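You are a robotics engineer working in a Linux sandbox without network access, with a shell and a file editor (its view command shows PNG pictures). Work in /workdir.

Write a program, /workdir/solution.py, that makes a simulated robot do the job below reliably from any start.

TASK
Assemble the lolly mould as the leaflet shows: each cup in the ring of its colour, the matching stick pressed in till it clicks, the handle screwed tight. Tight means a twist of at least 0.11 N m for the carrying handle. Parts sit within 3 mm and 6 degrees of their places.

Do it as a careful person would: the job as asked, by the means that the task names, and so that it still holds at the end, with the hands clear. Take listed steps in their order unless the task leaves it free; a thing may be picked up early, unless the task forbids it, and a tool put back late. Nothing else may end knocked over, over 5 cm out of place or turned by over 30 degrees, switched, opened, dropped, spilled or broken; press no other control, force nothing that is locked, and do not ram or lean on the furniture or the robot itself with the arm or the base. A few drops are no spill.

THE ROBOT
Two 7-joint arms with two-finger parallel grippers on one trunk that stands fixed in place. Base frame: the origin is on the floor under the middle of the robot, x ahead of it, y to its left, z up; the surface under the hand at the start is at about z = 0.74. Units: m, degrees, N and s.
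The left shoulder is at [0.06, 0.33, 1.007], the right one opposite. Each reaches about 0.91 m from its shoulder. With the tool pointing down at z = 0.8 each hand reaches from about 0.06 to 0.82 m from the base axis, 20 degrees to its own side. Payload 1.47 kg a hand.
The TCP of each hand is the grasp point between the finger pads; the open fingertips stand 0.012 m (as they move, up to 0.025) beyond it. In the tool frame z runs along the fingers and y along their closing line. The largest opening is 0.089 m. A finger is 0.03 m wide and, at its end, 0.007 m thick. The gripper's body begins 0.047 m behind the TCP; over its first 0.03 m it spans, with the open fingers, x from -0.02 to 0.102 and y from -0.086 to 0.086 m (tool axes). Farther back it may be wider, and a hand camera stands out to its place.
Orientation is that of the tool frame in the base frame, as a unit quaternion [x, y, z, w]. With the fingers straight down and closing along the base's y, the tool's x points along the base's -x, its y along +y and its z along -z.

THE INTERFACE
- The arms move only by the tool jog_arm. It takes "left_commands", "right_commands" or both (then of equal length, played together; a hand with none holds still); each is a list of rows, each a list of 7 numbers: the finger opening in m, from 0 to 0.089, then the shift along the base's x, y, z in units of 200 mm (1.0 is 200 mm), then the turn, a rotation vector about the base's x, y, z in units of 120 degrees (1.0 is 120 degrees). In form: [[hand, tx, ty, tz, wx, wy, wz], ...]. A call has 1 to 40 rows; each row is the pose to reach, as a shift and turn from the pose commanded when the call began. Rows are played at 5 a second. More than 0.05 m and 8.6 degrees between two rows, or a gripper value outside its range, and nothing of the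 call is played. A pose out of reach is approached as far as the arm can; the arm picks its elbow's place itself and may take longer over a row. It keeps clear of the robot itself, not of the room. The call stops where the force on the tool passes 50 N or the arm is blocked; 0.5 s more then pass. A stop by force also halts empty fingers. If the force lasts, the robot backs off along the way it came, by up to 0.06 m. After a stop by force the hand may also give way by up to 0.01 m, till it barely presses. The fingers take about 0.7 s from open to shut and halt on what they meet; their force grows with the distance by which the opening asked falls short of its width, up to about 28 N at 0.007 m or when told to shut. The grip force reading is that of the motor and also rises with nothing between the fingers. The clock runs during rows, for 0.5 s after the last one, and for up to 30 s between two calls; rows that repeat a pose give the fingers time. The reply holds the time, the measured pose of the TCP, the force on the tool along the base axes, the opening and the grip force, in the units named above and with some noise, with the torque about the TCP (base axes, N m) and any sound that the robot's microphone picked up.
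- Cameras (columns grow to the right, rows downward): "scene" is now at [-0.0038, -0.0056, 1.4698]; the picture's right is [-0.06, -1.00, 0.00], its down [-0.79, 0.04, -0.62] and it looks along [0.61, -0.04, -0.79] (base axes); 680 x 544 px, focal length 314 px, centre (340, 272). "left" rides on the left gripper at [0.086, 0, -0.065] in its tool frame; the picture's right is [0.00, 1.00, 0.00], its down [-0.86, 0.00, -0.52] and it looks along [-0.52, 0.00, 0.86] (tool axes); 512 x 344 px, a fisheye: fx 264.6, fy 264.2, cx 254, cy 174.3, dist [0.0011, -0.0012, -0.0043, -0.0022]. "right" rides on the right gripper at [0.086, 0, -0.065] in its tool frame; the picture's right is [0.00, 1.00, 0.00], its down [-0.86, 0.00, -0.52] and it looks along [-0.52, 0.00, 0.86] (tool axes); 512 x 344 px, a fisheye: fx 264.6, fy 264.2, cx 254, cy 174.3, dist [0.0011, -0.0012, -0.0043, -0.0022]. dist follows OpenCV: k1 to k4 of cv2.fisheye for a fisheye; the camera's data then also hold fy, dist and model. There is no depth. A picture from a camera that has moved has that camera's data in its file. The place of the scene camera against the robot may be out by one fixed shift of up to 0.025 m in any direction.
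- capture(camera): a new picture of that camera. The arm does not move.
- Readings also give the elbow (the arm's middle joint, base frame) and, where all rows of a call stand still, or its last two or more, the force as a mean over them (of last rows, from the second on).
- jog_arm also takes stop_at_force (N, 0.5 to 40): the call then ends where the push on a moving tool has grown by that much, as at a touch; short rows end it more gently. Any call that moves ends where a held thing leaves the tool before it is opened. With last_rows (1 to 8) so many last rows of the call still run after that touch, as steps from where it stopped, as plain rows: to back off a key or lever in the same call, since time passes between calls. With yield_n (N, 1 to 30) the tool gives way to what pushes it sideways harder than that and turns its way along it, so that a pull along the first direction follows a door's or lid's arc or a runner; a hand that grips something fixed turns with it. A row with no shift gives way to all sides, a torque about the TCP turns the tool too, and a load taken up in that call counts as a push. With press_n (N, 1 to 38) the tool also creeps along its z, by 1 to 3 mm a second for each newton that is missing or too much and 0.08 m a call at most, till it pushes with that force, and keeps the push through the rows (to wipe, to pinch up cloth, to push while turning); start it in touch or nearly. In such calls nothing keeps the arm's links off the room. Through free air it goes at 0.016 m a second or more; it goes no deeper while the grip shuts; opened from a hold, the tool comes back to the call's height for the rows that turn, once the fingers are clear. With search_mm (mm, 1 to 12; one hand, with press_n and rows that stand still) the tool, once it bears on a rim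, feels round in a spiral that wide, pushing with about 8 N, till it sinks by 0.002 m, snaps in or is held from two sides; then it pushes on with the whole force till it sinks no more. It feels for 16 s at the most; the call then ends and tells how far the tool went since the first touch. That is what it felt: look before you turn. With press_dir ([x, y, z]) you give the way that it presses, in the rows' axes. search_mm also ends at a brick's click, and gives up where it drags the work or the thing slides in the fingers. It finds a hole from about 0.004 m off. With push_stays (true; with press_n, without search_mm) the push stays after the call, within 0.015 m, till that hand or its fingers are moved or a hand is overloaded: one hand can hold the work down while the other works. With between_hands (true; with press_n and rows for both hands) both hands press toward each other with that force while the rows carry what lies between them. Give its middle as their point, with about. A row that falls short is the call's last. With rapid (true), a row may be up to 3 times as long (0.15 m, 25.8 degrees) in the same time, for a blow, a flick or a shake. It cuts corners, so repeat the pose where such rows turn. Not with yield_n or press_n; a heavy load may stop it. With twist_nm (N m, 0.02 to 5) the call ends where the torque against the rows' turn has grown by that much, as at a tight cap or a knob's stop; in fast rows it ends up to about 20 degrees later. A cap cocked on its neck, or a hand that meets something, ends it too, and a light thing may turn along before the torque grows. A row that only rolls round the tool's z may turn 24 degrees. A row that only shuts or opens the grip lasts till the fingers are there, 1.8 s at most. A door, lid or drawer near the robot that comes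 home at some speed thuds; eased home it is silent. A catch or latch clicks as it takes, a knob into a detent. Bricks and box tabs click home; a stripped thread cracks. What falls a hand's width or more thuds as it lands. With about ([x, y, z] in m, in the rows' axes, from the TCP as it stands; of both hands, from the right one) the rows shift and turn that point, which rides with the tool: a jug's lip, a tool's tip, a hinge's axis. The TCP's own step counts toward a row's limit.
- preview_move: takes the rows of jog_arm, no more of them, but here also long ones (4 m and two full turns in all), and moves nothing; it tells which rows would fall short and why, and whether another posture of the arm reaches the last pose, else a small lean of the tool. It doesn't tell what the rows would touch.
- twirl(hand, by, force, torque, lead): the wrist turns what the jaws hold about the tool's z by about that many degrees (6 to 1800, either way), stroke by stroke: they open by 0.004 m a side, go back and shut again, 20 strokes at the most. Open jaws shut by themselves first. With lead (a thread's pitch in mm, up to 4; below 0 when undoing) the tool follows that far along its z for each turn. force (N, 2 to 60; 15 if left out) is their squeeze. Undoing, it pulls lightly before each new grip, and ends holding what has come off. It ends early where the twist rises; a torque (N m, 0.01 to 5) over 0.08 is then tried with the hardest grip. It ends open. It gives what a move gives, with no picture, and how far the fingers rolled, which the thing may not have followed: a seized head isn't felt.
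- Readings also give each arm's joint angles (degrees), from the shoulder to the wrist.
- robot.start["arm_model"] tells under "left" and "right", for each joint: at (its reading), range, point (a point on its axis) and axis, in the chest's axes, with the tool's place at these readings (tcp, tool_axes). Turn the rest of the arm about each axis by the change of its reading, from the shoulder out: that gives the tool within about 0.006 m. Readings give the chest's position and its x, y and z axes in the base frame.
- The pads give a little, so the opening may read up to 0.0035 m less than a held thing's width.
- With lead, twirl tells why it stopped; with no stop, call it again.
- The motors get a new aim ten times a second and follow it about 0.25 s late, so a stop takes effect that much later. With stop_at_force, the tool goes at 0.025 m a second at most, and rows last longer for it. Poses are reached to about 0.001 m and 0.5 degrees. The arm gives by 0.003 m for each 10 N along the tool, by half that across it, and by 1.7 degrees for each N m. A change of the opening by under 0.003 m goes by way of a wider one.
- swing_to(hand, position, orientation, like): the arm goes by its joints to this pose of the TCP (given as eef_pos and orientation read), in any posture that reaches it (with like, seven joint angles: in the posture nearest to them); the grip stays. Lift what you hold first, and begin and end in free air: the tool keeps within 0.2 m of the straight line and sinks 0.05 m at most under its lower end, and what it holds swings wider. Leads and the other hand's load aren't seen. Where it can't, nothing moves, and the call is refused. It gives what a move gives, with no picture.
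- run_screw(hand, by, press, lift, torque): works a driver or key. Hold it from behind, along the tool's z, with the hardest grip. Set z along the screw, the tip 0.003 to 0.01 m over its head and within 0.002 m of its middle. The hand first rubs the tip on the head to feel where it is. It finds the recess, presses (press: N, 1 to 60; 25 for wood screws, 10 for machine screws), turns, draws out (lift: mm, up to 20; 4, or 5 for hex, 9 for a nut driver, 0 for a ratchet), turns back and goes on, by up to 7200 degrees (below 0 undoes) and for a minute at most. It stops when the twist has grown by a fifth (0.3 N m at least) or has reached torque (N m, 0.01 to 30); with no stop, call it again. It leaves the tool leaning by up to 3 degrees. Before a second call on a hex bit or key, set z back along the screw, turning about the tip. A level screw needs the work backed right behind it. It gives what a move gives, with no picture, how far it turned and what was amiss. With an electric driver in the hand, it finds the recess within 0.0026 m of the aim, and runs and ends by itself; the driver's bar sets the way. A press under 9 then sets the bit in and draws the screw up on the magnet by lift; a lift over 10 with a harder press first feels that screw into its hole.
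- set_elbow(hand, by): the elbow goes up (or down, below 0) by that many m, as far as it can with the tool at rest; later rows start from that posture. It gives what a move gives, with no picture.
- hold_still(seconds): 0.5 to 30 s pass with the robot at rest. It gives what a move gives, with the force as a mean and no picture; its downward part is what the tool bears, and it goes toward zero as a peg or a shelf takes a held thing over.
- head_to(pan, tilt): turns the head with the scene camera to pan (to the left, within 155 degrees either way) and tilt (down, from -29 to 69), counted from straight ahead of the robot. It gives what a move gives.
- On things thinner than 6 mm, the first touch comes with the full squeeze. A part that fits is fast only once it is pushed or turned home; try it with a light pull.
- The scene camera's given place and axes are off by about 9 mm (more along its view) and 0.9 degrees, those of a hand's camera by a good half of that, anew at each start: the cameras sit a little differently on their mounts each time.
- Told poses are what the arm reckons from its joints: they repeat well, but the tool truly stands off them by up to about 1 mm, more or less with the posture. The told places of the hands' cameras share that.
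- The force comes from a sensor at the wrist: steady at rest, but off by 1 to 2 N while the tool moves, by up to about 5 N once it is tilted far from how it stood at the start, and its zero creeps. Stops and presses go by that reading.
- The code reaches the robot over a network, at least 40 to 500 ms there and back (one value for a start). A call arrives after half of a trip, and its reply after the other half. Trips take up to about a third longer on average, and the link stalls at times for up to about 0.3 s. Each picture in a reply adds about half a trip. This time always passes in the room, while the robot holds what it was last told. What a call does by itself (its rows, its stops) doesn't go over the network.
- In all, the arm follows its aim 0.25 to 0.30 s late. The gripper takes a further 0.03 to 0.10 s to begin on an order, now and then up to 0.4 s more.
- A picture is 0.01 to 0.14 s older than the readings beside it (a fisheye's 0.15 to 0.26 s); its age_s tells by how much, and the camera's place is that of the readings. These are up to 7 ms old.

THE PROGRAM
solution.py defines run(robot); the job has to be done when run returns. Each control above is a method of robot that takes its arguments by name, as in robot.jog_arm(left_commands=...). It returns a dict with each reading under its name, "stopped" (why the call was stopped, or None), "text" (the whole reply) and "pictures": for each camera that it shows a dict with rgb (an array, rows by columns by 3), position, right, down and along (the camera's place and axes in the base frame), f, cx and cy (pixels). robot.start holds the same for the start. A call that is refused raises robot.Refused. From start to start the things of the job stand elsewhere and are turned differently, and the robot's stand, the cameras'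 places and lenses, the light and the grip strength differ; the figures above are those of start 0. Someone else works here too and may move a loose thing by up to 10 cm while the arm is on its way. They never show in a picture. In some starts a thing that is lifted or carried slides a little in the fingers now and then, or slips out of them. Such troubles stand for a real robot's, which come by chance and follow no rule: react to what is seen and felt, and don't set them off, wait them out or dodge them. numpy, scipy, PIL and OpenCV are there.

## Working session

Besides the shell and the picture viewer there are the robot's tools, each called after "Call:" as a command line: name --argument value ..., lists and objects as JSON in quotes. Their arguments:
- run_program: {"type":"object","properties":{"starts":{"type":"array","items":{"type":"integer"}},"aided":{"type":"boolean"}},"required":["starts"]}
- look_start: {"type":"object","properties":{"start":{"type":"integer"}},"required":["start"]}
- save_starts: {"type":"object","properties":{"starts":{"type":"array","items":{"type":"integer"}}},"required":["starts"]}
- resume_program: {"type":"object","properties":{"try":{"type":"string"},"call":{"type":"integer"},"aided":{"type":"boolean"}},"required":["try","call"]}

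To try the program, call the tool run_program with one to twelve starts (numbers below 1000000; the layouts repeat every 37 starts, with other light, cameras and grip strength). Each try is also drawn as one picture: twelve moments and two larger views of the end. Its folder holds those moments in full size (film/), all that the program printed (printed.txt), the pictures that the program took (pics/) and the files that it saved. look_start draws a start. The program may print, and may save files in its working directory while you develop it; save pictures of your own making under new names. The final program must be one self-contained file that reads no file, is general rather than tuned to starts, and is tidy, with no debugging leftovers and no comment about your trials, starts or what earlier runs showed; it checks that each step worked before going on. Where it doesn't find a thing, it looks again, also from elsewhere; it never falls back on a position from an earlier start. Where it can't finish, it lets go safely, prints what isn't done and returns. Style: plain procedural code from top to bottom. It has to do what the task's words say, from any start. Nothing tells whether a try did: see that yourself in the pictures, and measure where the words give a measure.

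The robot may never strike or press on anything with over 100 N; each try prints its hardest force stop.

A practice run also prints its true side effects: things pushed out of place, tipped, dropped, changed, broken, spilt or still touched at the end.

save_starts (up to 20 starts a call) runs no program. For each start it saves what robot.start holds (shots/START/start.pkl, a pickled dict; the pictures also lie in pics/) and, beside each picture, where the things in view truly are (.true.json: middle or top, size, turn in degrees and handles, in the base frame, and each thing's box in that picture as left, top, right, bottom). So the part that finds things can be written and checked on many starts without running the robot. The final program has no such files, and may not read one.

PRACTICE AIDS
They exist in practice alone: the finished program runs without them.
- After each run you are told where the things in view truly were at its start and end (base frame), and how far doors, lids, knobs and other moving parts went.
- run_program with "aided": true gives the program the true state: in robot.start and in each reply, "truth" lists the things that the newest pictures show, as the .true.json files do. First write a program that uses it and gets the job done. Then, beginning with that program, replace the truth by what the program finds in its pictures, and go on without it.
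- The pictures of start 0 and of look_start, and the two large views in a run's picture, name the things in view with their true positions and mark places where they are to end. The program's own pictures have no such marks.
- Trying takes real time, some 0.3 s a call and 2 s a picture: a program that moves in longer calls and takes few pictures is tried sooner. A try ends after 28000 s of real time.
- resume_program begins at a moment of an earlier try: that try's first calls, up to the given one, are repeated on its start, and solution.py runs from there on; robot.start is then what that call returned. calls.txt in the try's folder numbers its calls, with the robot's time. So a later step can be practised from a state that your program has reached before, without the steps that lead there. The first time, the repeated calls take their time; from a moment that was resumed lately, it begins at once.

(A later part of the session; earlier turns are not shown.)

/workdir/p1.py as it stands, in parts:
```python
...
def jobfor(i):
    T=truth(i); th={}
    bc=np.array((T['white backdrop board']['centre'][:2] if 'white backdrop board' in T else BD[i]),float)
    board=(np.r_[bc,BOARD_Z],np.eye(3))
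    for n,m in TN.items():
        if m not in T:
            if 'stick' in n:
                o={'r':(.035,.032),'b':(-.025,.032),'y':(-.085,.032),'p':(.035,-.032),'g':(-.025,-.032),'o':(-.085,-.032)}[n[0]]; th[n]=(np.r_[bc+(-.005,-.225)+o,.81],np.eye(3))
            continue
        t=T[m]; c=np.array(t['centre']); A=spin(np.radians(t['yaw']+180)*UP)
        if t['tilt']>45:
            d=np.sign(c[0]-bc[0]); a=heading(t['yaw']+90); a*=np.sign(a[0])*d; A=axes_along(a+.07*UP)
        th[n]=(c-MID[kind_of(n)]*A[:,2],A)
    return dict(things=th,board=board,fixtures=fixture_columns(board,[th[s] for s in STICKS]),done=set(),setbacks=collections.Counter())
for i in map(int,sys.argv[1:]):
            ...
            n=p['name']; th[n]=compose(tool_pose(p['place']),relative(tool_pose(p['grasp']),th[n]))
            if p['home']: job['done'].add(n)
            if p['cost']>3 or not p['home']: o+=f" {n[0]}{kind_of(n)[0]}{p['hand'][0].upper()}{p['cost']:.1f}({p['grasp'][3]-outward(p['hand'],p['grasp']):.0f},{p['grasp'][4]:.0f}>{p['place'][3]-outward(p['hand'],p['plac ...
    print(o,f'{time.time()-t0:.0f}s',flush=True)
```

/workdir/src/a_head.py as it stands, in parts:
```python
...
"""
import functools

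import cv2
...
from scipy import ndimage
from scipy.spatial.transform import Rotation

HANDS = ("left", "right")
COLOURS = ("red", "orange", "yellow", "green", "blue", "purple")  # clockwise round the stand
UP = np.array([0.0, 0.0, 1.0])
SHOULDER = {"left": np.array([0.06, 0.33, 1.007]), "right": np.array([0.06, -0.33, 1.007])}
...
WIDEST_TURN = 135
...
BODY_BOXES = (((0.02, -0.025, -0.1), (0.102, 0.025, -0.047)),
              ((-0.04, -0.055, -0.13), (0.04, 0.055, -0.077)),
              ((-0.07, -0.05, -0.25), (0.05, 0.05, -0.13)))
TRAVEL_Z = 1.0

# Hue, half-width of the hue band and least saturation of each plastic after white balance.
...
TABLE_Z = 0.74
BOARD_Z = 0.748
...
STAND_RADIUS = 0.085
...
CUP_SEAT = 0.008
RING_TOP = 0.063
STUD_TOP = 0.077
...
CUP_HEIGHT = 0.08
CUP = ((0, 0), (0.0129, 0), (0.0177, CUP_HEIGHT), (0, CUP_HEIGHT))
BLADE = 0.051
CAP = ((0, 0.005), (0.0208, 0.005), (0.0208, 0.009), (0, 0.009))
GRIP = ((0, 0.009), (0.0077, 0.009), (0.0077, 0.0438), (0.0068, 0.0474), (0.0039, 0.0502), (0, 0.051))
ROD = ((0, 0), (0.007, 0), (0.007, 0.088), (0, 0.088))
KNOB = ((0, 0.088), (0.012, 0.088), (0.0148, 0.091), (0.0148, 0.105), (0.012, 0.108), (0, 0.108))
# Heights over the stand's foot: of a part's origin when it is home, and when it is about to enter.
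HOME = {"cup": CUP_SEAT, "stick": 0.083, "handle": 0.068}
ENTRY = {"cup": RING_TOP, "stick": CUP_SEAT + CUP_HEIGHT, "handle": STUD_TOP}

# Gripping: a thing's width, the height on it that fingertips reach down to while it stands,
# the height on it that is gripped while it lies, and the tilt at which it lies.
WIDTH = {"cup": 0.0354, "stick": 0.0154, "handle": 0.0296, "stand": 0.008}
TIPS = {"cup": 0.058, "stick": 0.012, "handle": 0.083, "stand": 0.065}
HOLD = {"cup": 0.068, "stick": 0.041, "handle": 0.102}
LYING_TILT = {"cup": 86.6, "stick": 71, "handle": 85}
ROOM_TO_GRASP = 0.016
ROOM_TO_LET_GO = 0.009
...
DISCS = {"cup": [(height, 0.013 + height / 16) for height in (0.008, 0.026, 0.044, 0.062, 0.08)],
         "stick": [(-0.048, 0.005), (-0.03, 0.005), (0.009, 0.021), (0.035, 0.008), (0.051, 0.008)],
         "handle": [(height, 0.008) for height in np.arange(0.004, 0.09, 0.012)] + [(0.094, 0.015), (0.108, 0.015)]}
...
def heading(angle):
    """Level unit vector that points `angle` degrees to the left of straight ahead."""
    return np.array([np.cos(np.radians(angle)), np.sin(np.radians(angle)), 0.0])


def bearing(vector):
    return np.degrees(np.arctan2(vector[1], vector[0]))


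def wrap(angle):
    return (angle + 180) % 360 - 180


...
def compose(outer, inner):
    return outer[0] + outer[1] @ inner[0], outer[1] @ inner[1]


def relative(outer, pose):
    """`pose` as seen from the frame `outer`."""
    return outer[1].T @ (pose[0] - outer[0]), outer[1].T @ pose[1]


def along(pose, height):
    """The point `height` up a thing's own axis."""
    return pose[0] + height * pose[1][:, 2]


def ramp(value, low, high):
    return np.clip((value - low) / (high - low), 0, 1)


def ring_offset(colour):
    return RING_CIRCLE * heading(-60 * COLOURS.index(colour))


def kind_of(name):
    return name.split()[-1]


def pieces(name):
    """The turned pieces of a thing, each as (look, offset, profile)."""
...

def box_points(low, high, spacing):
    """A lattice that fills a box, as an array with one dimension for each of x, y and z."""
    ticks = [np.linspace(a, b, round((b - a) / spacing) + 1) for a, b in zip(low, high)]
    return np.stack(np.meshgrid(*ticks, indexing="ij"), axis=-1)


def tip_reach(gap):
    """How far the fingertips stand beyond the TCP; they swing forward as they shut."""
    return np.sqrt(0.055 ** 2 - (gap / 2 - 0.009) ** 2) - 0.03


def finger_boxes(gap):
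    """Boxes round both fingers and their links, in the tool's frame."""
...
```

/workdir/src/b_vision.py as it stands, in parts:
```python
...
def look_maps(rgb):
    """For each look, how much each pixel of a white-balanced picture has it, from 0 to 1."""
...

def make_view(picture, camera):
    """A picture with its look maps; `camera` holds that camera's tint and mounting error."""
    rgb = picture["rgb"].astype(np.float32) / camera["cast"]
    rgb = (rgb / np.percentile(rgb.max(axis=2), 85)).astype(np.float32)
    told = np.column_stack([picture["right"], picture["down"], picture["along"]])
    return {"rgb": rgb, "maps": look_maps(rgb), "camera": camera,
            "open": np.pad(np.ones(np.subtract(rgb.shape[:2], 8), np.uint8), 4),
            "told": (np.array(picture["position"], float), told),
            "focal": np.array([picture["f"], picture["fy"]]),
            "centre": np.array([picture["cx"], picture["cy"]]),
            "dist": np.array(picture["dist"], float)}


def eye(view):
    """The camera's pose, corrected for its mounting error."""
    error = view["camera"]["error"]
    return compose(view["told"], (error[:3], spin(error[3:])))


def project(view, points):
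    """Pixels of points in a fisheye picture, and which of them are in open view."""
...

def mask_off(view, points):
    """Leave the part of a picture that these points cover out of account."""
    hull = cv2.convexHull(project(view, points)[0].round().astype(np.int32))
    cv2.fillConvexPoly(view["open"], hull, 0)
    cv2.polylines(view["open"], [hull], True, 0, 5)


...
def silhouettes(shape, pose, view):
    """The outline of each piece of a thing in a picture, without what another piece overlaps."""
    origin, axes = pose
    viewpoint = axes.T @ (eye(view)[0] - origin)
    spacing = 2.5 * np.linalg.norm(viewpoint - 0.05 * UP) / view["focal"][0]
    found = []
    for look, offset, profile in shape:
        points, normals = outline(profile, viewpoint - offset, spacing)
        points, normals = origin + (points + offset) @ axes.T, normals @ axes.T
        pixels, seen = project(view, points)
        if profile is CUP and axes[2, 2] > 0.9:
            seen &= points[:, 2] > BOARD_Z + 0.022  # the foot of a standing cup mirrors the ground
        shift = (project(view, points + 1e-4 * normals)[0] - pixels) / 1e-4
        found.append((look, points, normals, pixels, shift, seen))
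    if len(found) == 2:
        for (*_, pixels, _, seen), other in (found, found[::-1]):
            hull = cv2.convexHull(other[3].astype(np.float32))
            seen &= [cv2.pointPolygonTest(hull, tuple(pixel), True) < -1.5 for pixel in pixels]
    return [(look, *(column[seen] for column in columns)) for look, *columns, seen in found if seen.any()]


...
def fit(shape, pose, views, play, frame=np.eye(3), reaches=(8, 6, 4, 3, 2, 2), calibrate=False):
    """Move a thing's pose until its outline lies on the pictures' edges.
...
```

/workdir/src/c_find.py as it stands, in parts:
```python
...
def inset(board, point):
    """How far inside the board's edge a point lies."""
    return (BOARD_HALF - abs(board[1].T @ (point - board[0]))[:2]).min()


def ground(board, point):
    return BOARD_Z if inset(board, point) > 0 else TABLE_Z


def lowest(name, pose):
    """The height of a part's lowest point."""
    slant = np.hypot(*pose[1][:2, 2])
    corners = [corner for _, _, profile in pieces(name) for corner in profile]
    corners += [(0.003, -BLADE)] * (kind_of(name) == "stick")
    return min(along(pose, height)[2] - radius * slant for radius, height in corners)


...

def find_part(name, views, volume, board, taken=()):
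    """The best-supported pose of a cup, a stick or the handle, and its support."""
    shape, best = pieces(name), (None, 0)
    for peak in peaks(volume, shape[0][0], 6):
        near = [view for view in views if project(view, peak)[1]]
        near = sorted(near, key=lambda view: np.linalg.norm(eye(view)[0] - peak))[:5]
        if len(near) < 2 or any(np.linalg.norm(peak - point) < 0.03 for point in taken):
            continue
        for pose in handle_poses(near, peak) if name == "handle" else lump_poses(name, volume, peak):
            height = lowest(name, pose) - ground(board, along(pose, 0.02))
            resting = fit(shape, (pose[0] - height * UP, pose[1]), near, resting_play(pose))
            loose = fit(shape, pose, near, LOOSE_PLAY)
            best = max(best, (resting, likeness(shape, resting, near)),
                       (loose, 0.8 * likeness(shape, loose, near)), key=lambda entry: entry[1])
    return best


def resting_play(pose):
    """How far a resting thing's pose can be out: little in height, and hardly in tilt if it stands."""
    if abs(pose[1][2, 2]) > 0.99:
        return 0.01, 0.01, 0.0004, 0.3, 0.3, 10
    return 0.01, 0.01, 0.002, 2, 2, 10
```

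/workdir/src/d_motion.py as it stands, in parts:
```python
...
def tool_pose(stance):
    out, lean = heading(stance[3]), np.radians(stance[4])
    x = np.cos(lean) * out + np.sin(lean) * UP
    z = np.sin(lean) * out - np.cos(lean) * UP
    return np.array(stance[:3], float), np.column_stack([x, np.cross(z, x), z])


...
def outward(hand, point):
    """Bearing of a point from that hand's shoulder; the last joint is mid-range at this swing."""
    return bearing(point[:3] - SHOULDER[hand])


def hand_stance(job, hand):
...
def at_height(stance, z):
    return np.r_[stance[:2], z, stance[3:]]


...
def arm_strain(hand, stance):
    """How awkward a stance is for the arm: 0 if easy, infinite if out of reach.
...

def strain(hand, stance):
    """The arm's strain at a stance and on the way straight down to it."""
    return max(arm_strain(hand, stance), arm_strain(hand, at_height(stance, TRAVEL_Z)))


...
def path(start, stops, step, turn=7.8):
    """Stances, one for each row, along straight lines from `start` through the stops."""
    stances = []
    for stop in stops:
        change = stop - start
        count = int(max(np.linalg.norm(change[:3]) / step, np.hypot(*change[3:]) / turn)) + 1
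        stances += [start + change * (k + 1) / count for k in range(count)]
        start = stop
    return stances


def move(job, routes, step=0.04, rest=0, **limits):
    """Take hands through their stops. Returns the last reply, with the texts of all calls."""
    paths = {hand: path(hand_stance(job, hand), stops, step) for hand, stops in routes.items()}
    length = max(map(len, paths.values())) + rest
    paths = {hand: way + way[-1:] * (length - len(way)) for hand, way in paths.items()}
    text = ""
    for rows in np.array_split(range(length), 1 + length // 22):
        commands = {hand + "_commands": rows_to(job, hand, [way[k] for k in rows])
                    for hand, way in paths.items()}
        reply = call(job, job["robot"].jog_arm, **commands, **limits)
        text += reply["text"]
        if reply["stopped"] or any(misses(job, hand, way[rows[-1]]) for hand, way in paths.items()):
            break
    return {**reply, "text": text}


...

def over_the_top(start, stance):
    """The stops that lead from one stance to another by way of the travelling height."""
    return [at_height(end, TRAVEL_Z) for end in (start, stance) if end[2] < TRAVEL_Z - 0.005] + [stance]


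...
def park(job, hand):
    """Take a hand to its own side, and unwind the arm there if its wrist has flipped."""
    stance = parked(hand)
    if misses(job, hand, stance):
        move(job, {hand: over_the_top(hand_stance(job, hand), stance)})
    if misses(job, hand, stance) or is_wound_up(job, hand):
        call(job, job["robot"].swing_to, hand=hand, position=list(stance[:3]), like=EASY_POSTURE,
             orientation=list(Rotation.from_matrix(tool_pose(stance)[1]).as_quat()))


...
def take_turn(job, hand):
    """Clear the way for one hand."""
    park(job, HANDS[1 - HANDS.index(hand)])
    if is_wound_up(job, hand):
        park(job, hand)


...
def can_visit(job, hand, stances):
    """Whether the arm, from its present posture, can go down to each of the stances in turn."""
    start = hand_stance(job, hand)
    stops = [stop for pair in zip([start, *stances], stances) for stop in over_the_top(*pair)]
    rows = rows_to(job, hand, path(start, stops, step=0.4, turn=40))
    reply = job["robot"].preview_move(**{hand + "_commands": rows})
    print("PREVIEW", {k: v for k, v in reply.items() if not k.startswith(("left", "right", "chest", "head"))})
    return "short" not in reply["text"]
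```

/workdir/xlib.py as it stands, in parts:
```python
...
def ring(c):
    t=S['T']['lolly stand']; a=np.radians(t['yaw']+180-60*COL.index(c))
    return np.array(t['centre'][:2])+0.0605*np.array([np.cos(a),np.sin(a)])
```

```bash
cd /workdir; python - <<'E'
import re
def sub(f,a,b,n=1):
    s=open(f).read(); assert s.count(a)>=1,(f,a); open(f,'w').write(s.replace(a,b) if n==0 else s.replace(a,b,n))
f='src/a_head.py'
sub(f,'import functools\n','import collections\nimport functools\n')
sub(f,'TRAVEL_Z = 1.0\n','TRAVEL_Z = 1.0  # a part that hangs from the hand clears everything\nHOVER_Z = 0.9  # the fingers clear everything\n')
sub(f,'BLADE = 0.051\n','BLADE = ((0, -0.051), (0.006, -0.051), (0.006, 0), (0.015, 0), (0.015, 0.005), (0, 0.005))\nBLOCK_HEIGHT = 0.062\n')
sub(f,'''HOME = {"cup": CUP_SEAT, "stick": 0.083, "handle": 0.068}''','''HOME = {"cup": CUP_SEAT, "stick": 0.083, "handle": 0.073}''')
sub(f,'''STUD_TOP}
''','''STUD_TOP}
THREAD_LENGTH = 0.005  # the handle sinks by this as it is screwed on
''')
sub(f,'''# Gripping: a thing's width, the height on it that fingertips reach down to while it stands,
# the height on it that is gripped while it lies, and the tilt at which it lies.
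WIDTH = {"cup": 0.0354, "stick": 0.0154, "handle": 0.0296, "stand": 0.008}
''','''# Gripping: the height on a thing that fingertips reach down to while it stands, the heights on it
# that can be gripped while it lies, and the tilt at which it lies.
''')
sub(f,'''HOLD = {"cup": 0.068, "stick": 0.041, "handle": 0.102}''','''HOLDS = {"cup": (0.068, 0.045, 0.02), "stick": (0.041, 0.03), "handle": (0.102, 0.06, 0.025)}''')
sub(f,'''

def box_points''','''
def profiles(name):
    """The whole bulk of a part, with the blade of a stick."""
    return [profile for *_, profile in pieces(name)] + [BLADE] * (kind_of(name) == "stick")


def width_at(name, height):
    """The width of a part between finger pads that are centred at this height on it."""
    if name == "stand":
        return 0.008
    if kind_of(name) == "cup":
        return 2 * np.interp(height + 0.01, (0, CUP_HEIGHT), (CUP[1][0], CUP[2][0]))
    if kind_of(name) == "stick":
        return 2 * GRIP[1][0]
    return 2 * (KNOB[2][0] if height > 0.08 else ROD[1][0])


def box_points''')
f='src/b_vision.py'
sub(f,'''def make_view(picture, camera):
    """A picture with its look maps; `camera` holds that camera's tint and mounting error."""''','''def make_view(picture, camera, fingers):
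    """A picture with its look maps.

    `camera` holds that camera's tint and mounting error, `fingers` the points of the hand's fingers.
    """''')
sub(f,'''    return {"rgb": rgb, "maps": look_maps(rgb), "camera": camera,
            "open": np.pad(np.ones(np.subtract(rgb.shape[:2], 8), np.uint8), 4),
            "told": (np.array(picture["position"], float), told),
            "focal": np.array([picture["f"], picture["fy"]]),
            "centre": np.array([picture["cx"], picture["cy"]]),
            "dist": np.array(picture["dist"], float)}
''','''    return masked({"rgb": rgb, "maps": look_maps(rgb), "camera": camera, "fingers": fingers,
                   "told": (np.array(picture["position"], float), told),
                   "focal": np.array([picture["f"], picture["fy"]]),
                   "centre": np.array([picture["cx"], picture["cy"]]),
                   "dist": np.array(picture["dist"], float)})
''')
sub(f,'''def mask_off(view, points):
    """Leave the part of a picture that these points cover out of account."""
    hull = cv2.convexHull(project(view, points)[0].round().astype(np.int32))
    cv2.fillConvexPoly(view["open"], hull, 0)
    cv2.polylines(view["open"], [hull], True, 0, 5)
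''','''def masked(view, lumps=()):
    """The view without its border, the fingers and these lumps of points."""
    view = {**view, "open": np.pad(np.ones(np.subtract(view["rgb"].shape[:2], 8), np.uint8), 4)}
    for points in (*view["fingers"], *lumps):
        hull = cv2.convexHull(project(view, points)[0].round().astype(np.int32))
        cv2.fillConvexPoly(view["open"], hull, 0)
        cv2.polylines(view["open"], [hull], True, 0, 5)
    return view


def bulk(name, pose):
    """A part as lumps of points."""
    circle = np.array([heading(turn) for turn in range(0, 360, 20)])
    return [pose[0] + np.vstack([(radius + 0.001) * circle + height * UP for radius, height in profile]) @ pose[1].T
            for profile in profiles(name)]
''')
sub(f,'''    if len(found) == 2:
        for (*_, pixels, _, seen), other in (found, found[::-1]):
            hull = cv2.convexHull(other[3].astype(np.float32))
            seen &= [cv2.pointPolygonTest(hull, tuple(pixel), True) < -1.5 for pixel in pixels]
''','''    for solid, (*_, profile) in zip(found, shape):
        if profile[0][0] == 0 and len(found) > 1:
            sides = ConvexHull(solid[3], qhull_options="QJ").equations
            for *_, pixels, _, seen in (other for other in found if other is not solid):
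                seen &= (pixels @ sides[:, :2].T + sides[:, 2]).max(axis=1) > 1.5
''')
sub('src/a_head.py','from scipy.spatial.transform','from scipy.spatial import ConvexHull\nfrom scipy.spatial.transform')
f='src/c_find.py'
sub(f,'''    corners = [corner for _, _, profile in pieces(name) for corner in profile]
    corners += [(0.003, -BLADE)] * (kind_of(name) == "stick")
    return min(along(pose, height)[2] - radius * slant for radius, height in corners)
''','''    return min(along(pose, height)[2] - radius * slant for profile in profiles(name) for radius, height in profile)
''')
sub(f,'''def find_part(''','''def at_rest(name, pose, board):
    """The pose at the height at which the part rests on the ground or, an upright stick, in the block."""
    if kind_of(name) == "stick" and is_upright(pose):
        return np.r_[pose[0][:2], BOARD_Z + BLOCK_HEIGHT], np.eye(3)
    return pose[0] - (lowest(name, pose) - ground(board, along(pose, 0.02))) * UP, pose[1]


def find_part(''')
sub(f,'''            height = lowest(name, pose) - ground(board, along(pose, 0.02))
            resting = fit(shape, (pose[0] - height * UP, pose[1]), near, resting_play(pose))
''','''            resting = fit(shape, at_rest(name, pose, board), near, resting_play(pose))
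''')
f='src/d_motion.py'
sub(f,'''def strain(hand, stance):
    """The arm's strain at a stance and on the way straight down to it."""
    return max(arm_strain(hand, stance), arm_strain(hand, at_height(stance, TRAVEL_Z)))
''','''def strain(hand, stance, top=TRAVEL_Z):
    """The arm's strain at a stance and on the way straight down to it from the height `top`."""
    return max(arm_strain(hand, stance), arm_strain(hand, at_height(stance, top)))


def drawn_in(hand, stance):
    """The stance, moved toward the middle of the arm's range till it is within easy reach."""
    middle = SHOULDER[hand][:2] + 0.45 * heading(outward(hand, stance))[:2]
    choices = [np.r_[stance[:2] + share * (middle - stance[:2]), stance[2:]] for share in np.linspace(0, 1, 21)]
    return next((choice for choice in choices if arm_strain(hand, choice) < 2), choices[-1])


def vantage(hand, point, turn, lean, z):
    """A stance at height z from which the hand's camera sees the point."""
    swing = outward(hand, point) + turn
    back = (z + 0.08 - point[2]) * np.tan(np.radians(lean - 36)) + 0.086 * np.cos(np.radians(lean))
    return drawn_in(hand, np.r_[(point - back * heading(swing))[:2], z, swing, lean])
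''')
sub(f,'''def over_the_top(start, stance):
    """The stops that lead from one stance to another by way of the travelling height."""
    return [at_height(end, TRAVEL_Z) for end in (start, stance) if end[2] < TRAVEL_Z - 0.005] + [stance]
''','''def way_up(hand, stance):
    """The stops from a stance up to the travelling height; a stretched arm draws back as it rises."""
    top = at_height(stance, max(stance[2], TRAVEL_Z))
    if arm_strain(hand, top) < np.inf or arm_strain(hand, drawn_in(hand, top)) == np.inf:
        return [top]
    return [at_height(stance, max(stance[2], HOVER_Z)), drawn_in(hand, top)]


def over_the_top(hand, start, stance):
    """The stops that lead from one stance to another by way of the travelling height."""
    return way_up(hand, start) + way_up(hand, stance)[::-1] + [stance]
''')
sub(f,'over_the_top(hand_stance(job, hand), stance)','over_the_top(hand, hand_stance(job, hand), stance)',0)
sub(f,'over_the_top(*pair)','over_the_top(hand, *pair)')
sub(f,'''    print("PREVIEW", {k: v for k, v in reply.items() if not k.startswith(("left", "right", "chest", "head"))})
''','')
sub(f,'''        count = int(max(np.linalg.norm(change[:3]) / step, np.hypot(*change[3:]) / turn)) + 1
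''','''        count = int(max(np.linalg.norm(change[:3]) / step, np.hypot(*change[3:]) / turn) + 0.999)
''')
sub(f,'''    paths = {hand: path(hand_stance(job, hand), stops, step) for hand, stops in routes.items()}
''','''    paths = {hand: path(hand_stance(job, hand), stops, step) or stops[-1:] for hand, stops in routes.items()}
''')
E
cat > src/e_plan.py <<'E'
# ---------------------------------------------------------------- planning
# Obstacles are upright columns (x, y, radius, top), as the hand always comes straight down.
# A plan holds a part's name, the hand, the stance of the grasp, the height on the part that is
# gripped, the part's pose in the hand, the goal and the stance there.

def home_pose(name, stand):
    """Where a part is put: a cup into its ring, a stick into its cup, the handle onto its stud."""
    offset = np.zeros(3) if name == "handle" else ring_offset(name.split()[0])
    return compose(stand, (offset + HOME[kind_of(name)] * UP, np.eye(3)))


def columns(name, pose):
    if name == "stand":
        (x, y, z), rings = pose[0], [pose[0] + pose[1] @ ring_offset(colour) for colour in COLOURS]
        return ([(x, y, STAND_RADIUS, z + CUP_SEAT), (x, y, 0.04, z + RING_TOP), (x, y, 0.004, z + STUD_TOP)]
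                + [(*ring[:2], 0.0234, ring[2] + RING_TOP) for ring in rings])
    slant = np.hypot(*pose[1][:2, 2])
    return [(*along(pose, height)[:2], radius, along(pose, height)[2] + radius * slant)
            for height, radius in DISCS[kind_of(name)]]


def fixture_columns(board, sticks):
    """The drying block under the sticks that stand in it, and the leaflet leaning behind the board."""
    block = [(*(pose[0] + ahead * board[1][:, 0])[:2], 0.042, pose[0][2])
             for pose in sticks if is_upright(pose) for ahead in (0, 0.05)]
    leaflet = [(*(board[0] + board[1] @ (0.225 + behind, aside, 0))[:2], 0.02, TABLE_Z + 0.04 + 2 * behind)
               for behind in np.arange(0, 0.11, 0.025) for aside in np.arange(0.04, 0.46, 0.025)]
    return block + leaflet


def obstacles(job, without):
    return np.array(job["fixtures"] + [column for name, pose in job["things"].items()
                                       if name not in without for column in columns(name, pose)])


@functools.cache
def hand_points(gap):
    return np.vstack([box_points(*box, 0.008).reshape(-1, 3) for box in finger_boxes(gap)]
                     + [box_points(*box, 0.018).reshape(-1, 3) for box in BODY_BOXES])


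def clearance(stance, gap, blockers):
    """The least distance between the hand and the columns; height counts fourfold."""
    origin, axes = tool_pose(stance)
    points = origin + hand_points(round(gap, 3)) @ axes.T
    if points[:, 2].min() < TABLE_Z:
        return -1
    near = blockers[np.hypot(*(blockers[:, :2] - origin[:2]).T) - blockers[:, 2] < 0.16]
    points = points[points[:, 2] < near[:, 3].max(initial=0) + 0.01]
    aside = np.hypot(points[:, :1] - near[:, 0], points[:, 1:2] - near[:, 1]) - near[:, 2]
    return np.maximum(aside, 4 * (points[:, 2:] - near[:, 3])).min(initial=1)


def stance_cost(hand, stance, gap, blockers, top=TRAVEL_Z):
    cost = strain(hand, stance, top) + abs(stance[4]) / 50
    if cost < np.inf:
        room = clearance(stance, gap, blockers)
        cost += 4 * ramp(room, 0.016, 0.002) ** 2 if room > 0.002 else np.inf
    return cost


def tip_drop(gap, lean):
    """How far the lowest corner of a finger lies under the TCP."""
    return tip_reach(gap) * np.cos(np.radians(lean)) + 0.015 * abs(np.sin(np.radians(lean)))


def lowest_tcp(job, point, gap, lean):
    """The least height of the TCP at which the fingers stay off the table and the board."""
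    floor = BOARD_Z if inset(job["board"], point) > -0.04 else TABLE_Z
    return floor + 0.002 + tip_drop(gap, lean)


def swings(hand, point):
    return outward(hand, point) + np.arange(-WIDEST_TURN, WIDEST_TURN + 1, 15)


def stands_on_end(pose):
    return abs(pose[1][2, 2]) > 0.99


def grasp_stance(job, name, pose, hold, swing, lean):
    """The stance near this swing that has the TCP at `hold` on a thing and closes across its axis."""
    point = along(pose, hold)
    point[2] = max(point[2], lowest_tcp(job, point, width_at(name, hold), lean))
    if not stands_on_end(pose):
        swing += wrap(2 * (bearing(pose[1][:, 2]) - swing)) / 2
    return np.r_[point, swing, lean]


def grasp_choices(name, pose, hand):
    """Ways to grasp a thing, each as (extra cost, hold, swing, lean)."""
    if stands_on_end(pose):
        tips = TIPS[kind_of(name)]
        top = tips if pose[1][2, 2] > 0 else 0.02
        return [(0, top + pose[1][2, 2] * tip_drop(width_at(name, tips + 0.02), lean), swing, lean)
                for swing in swings(hand, pose[0]) for lean in (0, 12, 24, 36, 48)]
    out = outward(hand, pose[0])
    return [(rank, hold, out + wrap(bearing(pose[1][:, 2]) + flip - out), lean)
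            for rank, hold in enumerate(HOLDS[kind_of(name)]) for flip in (0, 180) for lean in range(-45, 56, 5)]


def grasps(job, name, pose):
    """Plans, as yet without a goal, for each grasp of a thing that has room and is within reach."""
    if job["load"]:
        return [{**job["load"], "cost": 0, "grasp": hand_stance(job, job["load"]["hand"])}]
    blockers, found = obstacles(job, [name]), []
    top = TRAVEL_Z if abs(pose[1][2, 2]) > 0.5 else HOVER_Z
    for hand in HANDS:
        for cost, hold, swing, lean in grasp_choices(name, pose, hand):
            grasp = grasp_stance(job, name, pose, hold, swing, lean)
            cost += stance_cost(hand, grasp, width_at(name, hold) + ROOM_TO_GRASP, blockers, top)
            if cost < np.inf:
                found.append({"cost": cost, "name": name, "hand": hand, "grasp": grasp, "hold": hold,
                              "held": relative(tool_pose(grasp), pose)})
    return found


def place_stance(job, plan, goal, swing):
    """The stance at which the held part is at a goal: (point, tilt toward the camera's side)."""
    (point, tilt), axis = goal, plan["held"][1][:, 2]
    lean = wrap(np.degrees(np.arctan2(axis[0], -axis[2])) - tilt)
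    carried = compose(tool_pose((0, 0, 0, swing, lean)), plan["held"])
    if tilt == 0:
        return np.r_[point - carried[0], swing, lean]
    z = max(point[2] - lowest(plan["name"], carried), lowest_tcp(job, point, grip_width(plan), lean))
    return np.r_[(point - along(carried, 0.04))[:2], z, swing, lean]


def grip_width(plan):
    return width_at(plan["name"], plan["hold"])


def place_cost(job, plan, stance, blockers):
    if stance[2] < lowest_tcp(job, stance[:3], grip_width(plan), stance[4]) - 0.002:
        return np.inf
    return stance_cost(plan["hand"], stance, grip_width(plan) + ROOM_TO_LET_GO, blockers)


def places(job, plan, goals, blockers):
    """The few cheapest ways to set the held part down at one of the goals."""
    found = []
    for goal in goals:
        for swing in swings(plan["hand"], goal[0]):
            stance = place_stance(job, plan, goal, swing)
            cost = place_cost(job, plan, stance, blockers)
            if goal[1] != 0:  # a lying part is easiest to stand up with its top toward the robot
                top = compose(tool_pose(stance), plan["held"])[1][:, 2]
                cost += 6 * ramp(abs(wrap(bearing(top) - 180)), 30, 120)
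            if cost < np.inf:
                found.append((cost, stance, goal))
    return sorted(found, key=lambda entry: entry[0])[:3]


def plans(job, name, pose, goals):
    """Ways to bring a part from a pose to one of the goals."""
    blockers, best, found = obstacles(job, [name]), {}, []
    for plan in grasps(job, name, pose):
        key = (plan["hand"], plan["hold"], *plan["held"][1][:, 2].round(1))
        if key not in best:
            best[key] = places(job, plan, goals, blockers)
        found += [{**plan, "cost": plan["cost"] + cost + abs(place[3] - plan["grasp"][3]) / 400,
                   "place": place, "goal": goal} for cost, place, goal in best[key]]
    return found


def free_spots(job, name, radius):
    """A few level spots with room round them, within easy reach and well apart."""
    points = box_points((0.34, -0.3, 0), (0.64, 0.3, 0), 0.02).reshape(-1, 3)
    blockers = obstacles(job, [name])
    room = (np.hypot(points[:, :1] - blockers[:, 0], points[:, 1:2] - blockers[:, 1]) - blockers[:, 2]).min(axis=1)
    level = np.array([abs(inset(job["board"], point)) > radius + 0.012
                      and inset(job["board"], point) > -0.14 for point in points])
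    merit = np.minimum(room, 0.12) - 0.15 * np.hypot(points[:, 0] - 0.48, points[:, 1])
    spots = []
    for k in np.argsort(-merit):
        if level[k] and room[k] > radius + 0.025 and all(np.hypot(*(points[k] - s)[:2]) > 0.09 for s in spots):
            spots.append(points[k] + ground(job["board"], points[k]) * UP)
    return spots[:5]


def plans_home(job, name, pose):
    goal = (home_pose(name, job["things"]["stand"])[0], 0)
    return [{**plan, "home": True} for plan in plans(job, name, pose, [goal])]


def plans_aside(job, name):
    """Ways to stand a part up where it can be taken home from, or else to lay it down handier."""
    pose, tilt = job["things"][name], LYING_TILT[kind_of(name)]
    spots = [] if kind_of(name) == "stick" else free_spots(job, name, 0.015)
    standing = [(spot, 0) for spot in spots if plans_home({**job, "load": None}, name, (spot, np.eye(3)))]
    lying = [(spot, sign * tilt) for spot in free_spots(job, name, 0.05) for sign in (-1, 1)]
    return [{**plan, "cost": plan["cost"] + detour, "home": False}
            for detour, goals in ((5, standing), (14, lying)) for plan in plans(job, name, pose, goals)]


def first_workable(job, found):
    """The cheapest of these plans that the arm can follow, or None."""
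    refused = []
    for plan in sorted(found, key=lambda plan: plan["cost"] + job["setbacks"][plan["name"]]):
        course = np.r_[100 * HANDS.index(plan["hand"]), plan["grasp"][3:], plan["place"][3:], 500 * plan["grasp"][:2]]
        if len(refused) < 25 and all(abs(course - other).max() > 12 for other in refused):
            take_turn(job, plan["hand"])
            if can_visit(job, plan["hand"], [plan["grasp"], plan["place"]]):
                return plan
            refused.append(course)
    return None


def choose_plan(job, names):
    """A plan for one of these parts: straight home if that is easy, else by way of a better place."""
    found = [plan for name in names for plan in plans_home(job, name, job["things"][name])]
    return (first_workable(job, [plan for plan in found if plan["cost"] < 6])
            or first_workable(job, found + [plan for name in names for plan in plans_aside(job, name)]))


def screwing_strain(hand, stand_point):
    """The arm's strain as it comes down upright over the handle on a stand at this point."""
    over = np.r_[stand_point[:2], stand_point[2] + 0.23, outward(hand, stand_point), 0]
    return arm_strain(hand, over)


def stand_spot(job):
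    """The nearest spot to which the stand can be moved so that it stands firm and within reach."""
    start = np.r_[job["things"]["stand"][0][:2], BOARD_Z]
    blockers = obstacles(job, ["stand", *job["done"]])

    def room(point):
        return (np.hypot(*(blockers[:, :2] - point[:2]).T) - blockers[:, 2]).min() - STAND_RADIUS

    for shift in sorted(box_points((-0.16, -0.16, 0), (0.16, 0.16, 0), 0.01).reshape(-1, 3), key=np.linalg.norm):
        spot, spare = start + shift, 0.012 if shift.any() else 0
        firm = not -STAND_RADIUS - spare < inset(job["board"], spot) < 0.045 + 2 * spare
        near = any(screwing_strain(hand, spot + spare * heading(outward(hand, spot))) < np.inf for hand in HANDS)
        if firm and near and all(room(start + share * shift) >= min(room(start), 0.008)
                                 for share in (0.25, 0.5, 0.75, 1)):
            return np.r_[spot[:2], ground(job["board"], spot)]
    return None


E
python - <<'E'
s=open('/workdir/p1.py').read()
s=s.replace("done=set(),","done=set(),load=None,")
s=s.replace("if p['cost']>3 or","if p['cost']>3.5 or").replace("{p['cost']:.1f}(","{p['cost']:.1f}h{p['hold']*1000:.0f}(")
s=s.replace("if p['home']: job['done'].add(n)","if p['home']: job['done'].add(n)\n            elif p['goal'][1]: th[n]=at_rest(n,th[n],job['board'])")
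open('/workdir/p1.py','w').write(s)
E
(python p1.py 12 18 14 19 8 7 9 > /tmp/a.txt &  python p1.py 17 2 5 23 1 10 11 13 > /tmp/b.txt; wait); cat /tmp/a.txt /tmp/b.txt
```

```text
12: ycR17.4h68(0,35>102,34)@[0.4 0.1] ycR7.0h68(-78,40>-29,-47)@[0.34 0.  ] 19s
18: [drag [-3. -2.]] gcL3.5h86(-30,36>-15,36) hhR23.0h25(31,35>106,36)@[0.46 0.1 ] 5s
14: [drag [-8. -3.]] 5s
19: bcR18.1h45(-24,35>104,34)@[0.4  0.12] bcR7.0h68(-78,50>-0,-37)@[ 0.38 -0.18] 18s
8: ocR9.0h45(94,-30>76,51)@[0.48 0.16] 11s
7: [drag [-6. -2.]] gcR6.9h68(-58,30>-74,-56)@[0.4 0.1] bcL7.3h68(43,30>15,-56)@[0.4  0.16] 37s
9: pcR6.8h68(-56,30>-44,-56)@[0.34 0.  ] 18s
17: [drag [-8.  0.]] 5s
2: [drag [6. 0.]] 5s
5: [drag [4. 0.]] 5s
23: rcL6.9h68(59,30>15,-56)@[0.34 0.06] 19s
1: [drag [-2.  0.]] pcL7.5h68(47,30>15,-56)@[0.44 0.22] rcL7.7h68(47,35>14,-56)@[0.4  0.18] 43s
10: rcR6.8h68(-53,30>-29,-56)@[ 0.38 -0.08] 19s
11: [drag [-4.  2.]] bcR6.8h68(-55,50>-15,-36)@[ 0.4  -0.18] 11s
13: gcL3.8h86(-45,36>-15,36) bcR7.0h68(-60,30>29,-56)@[ 0.42 -0.1 ] 20s
```

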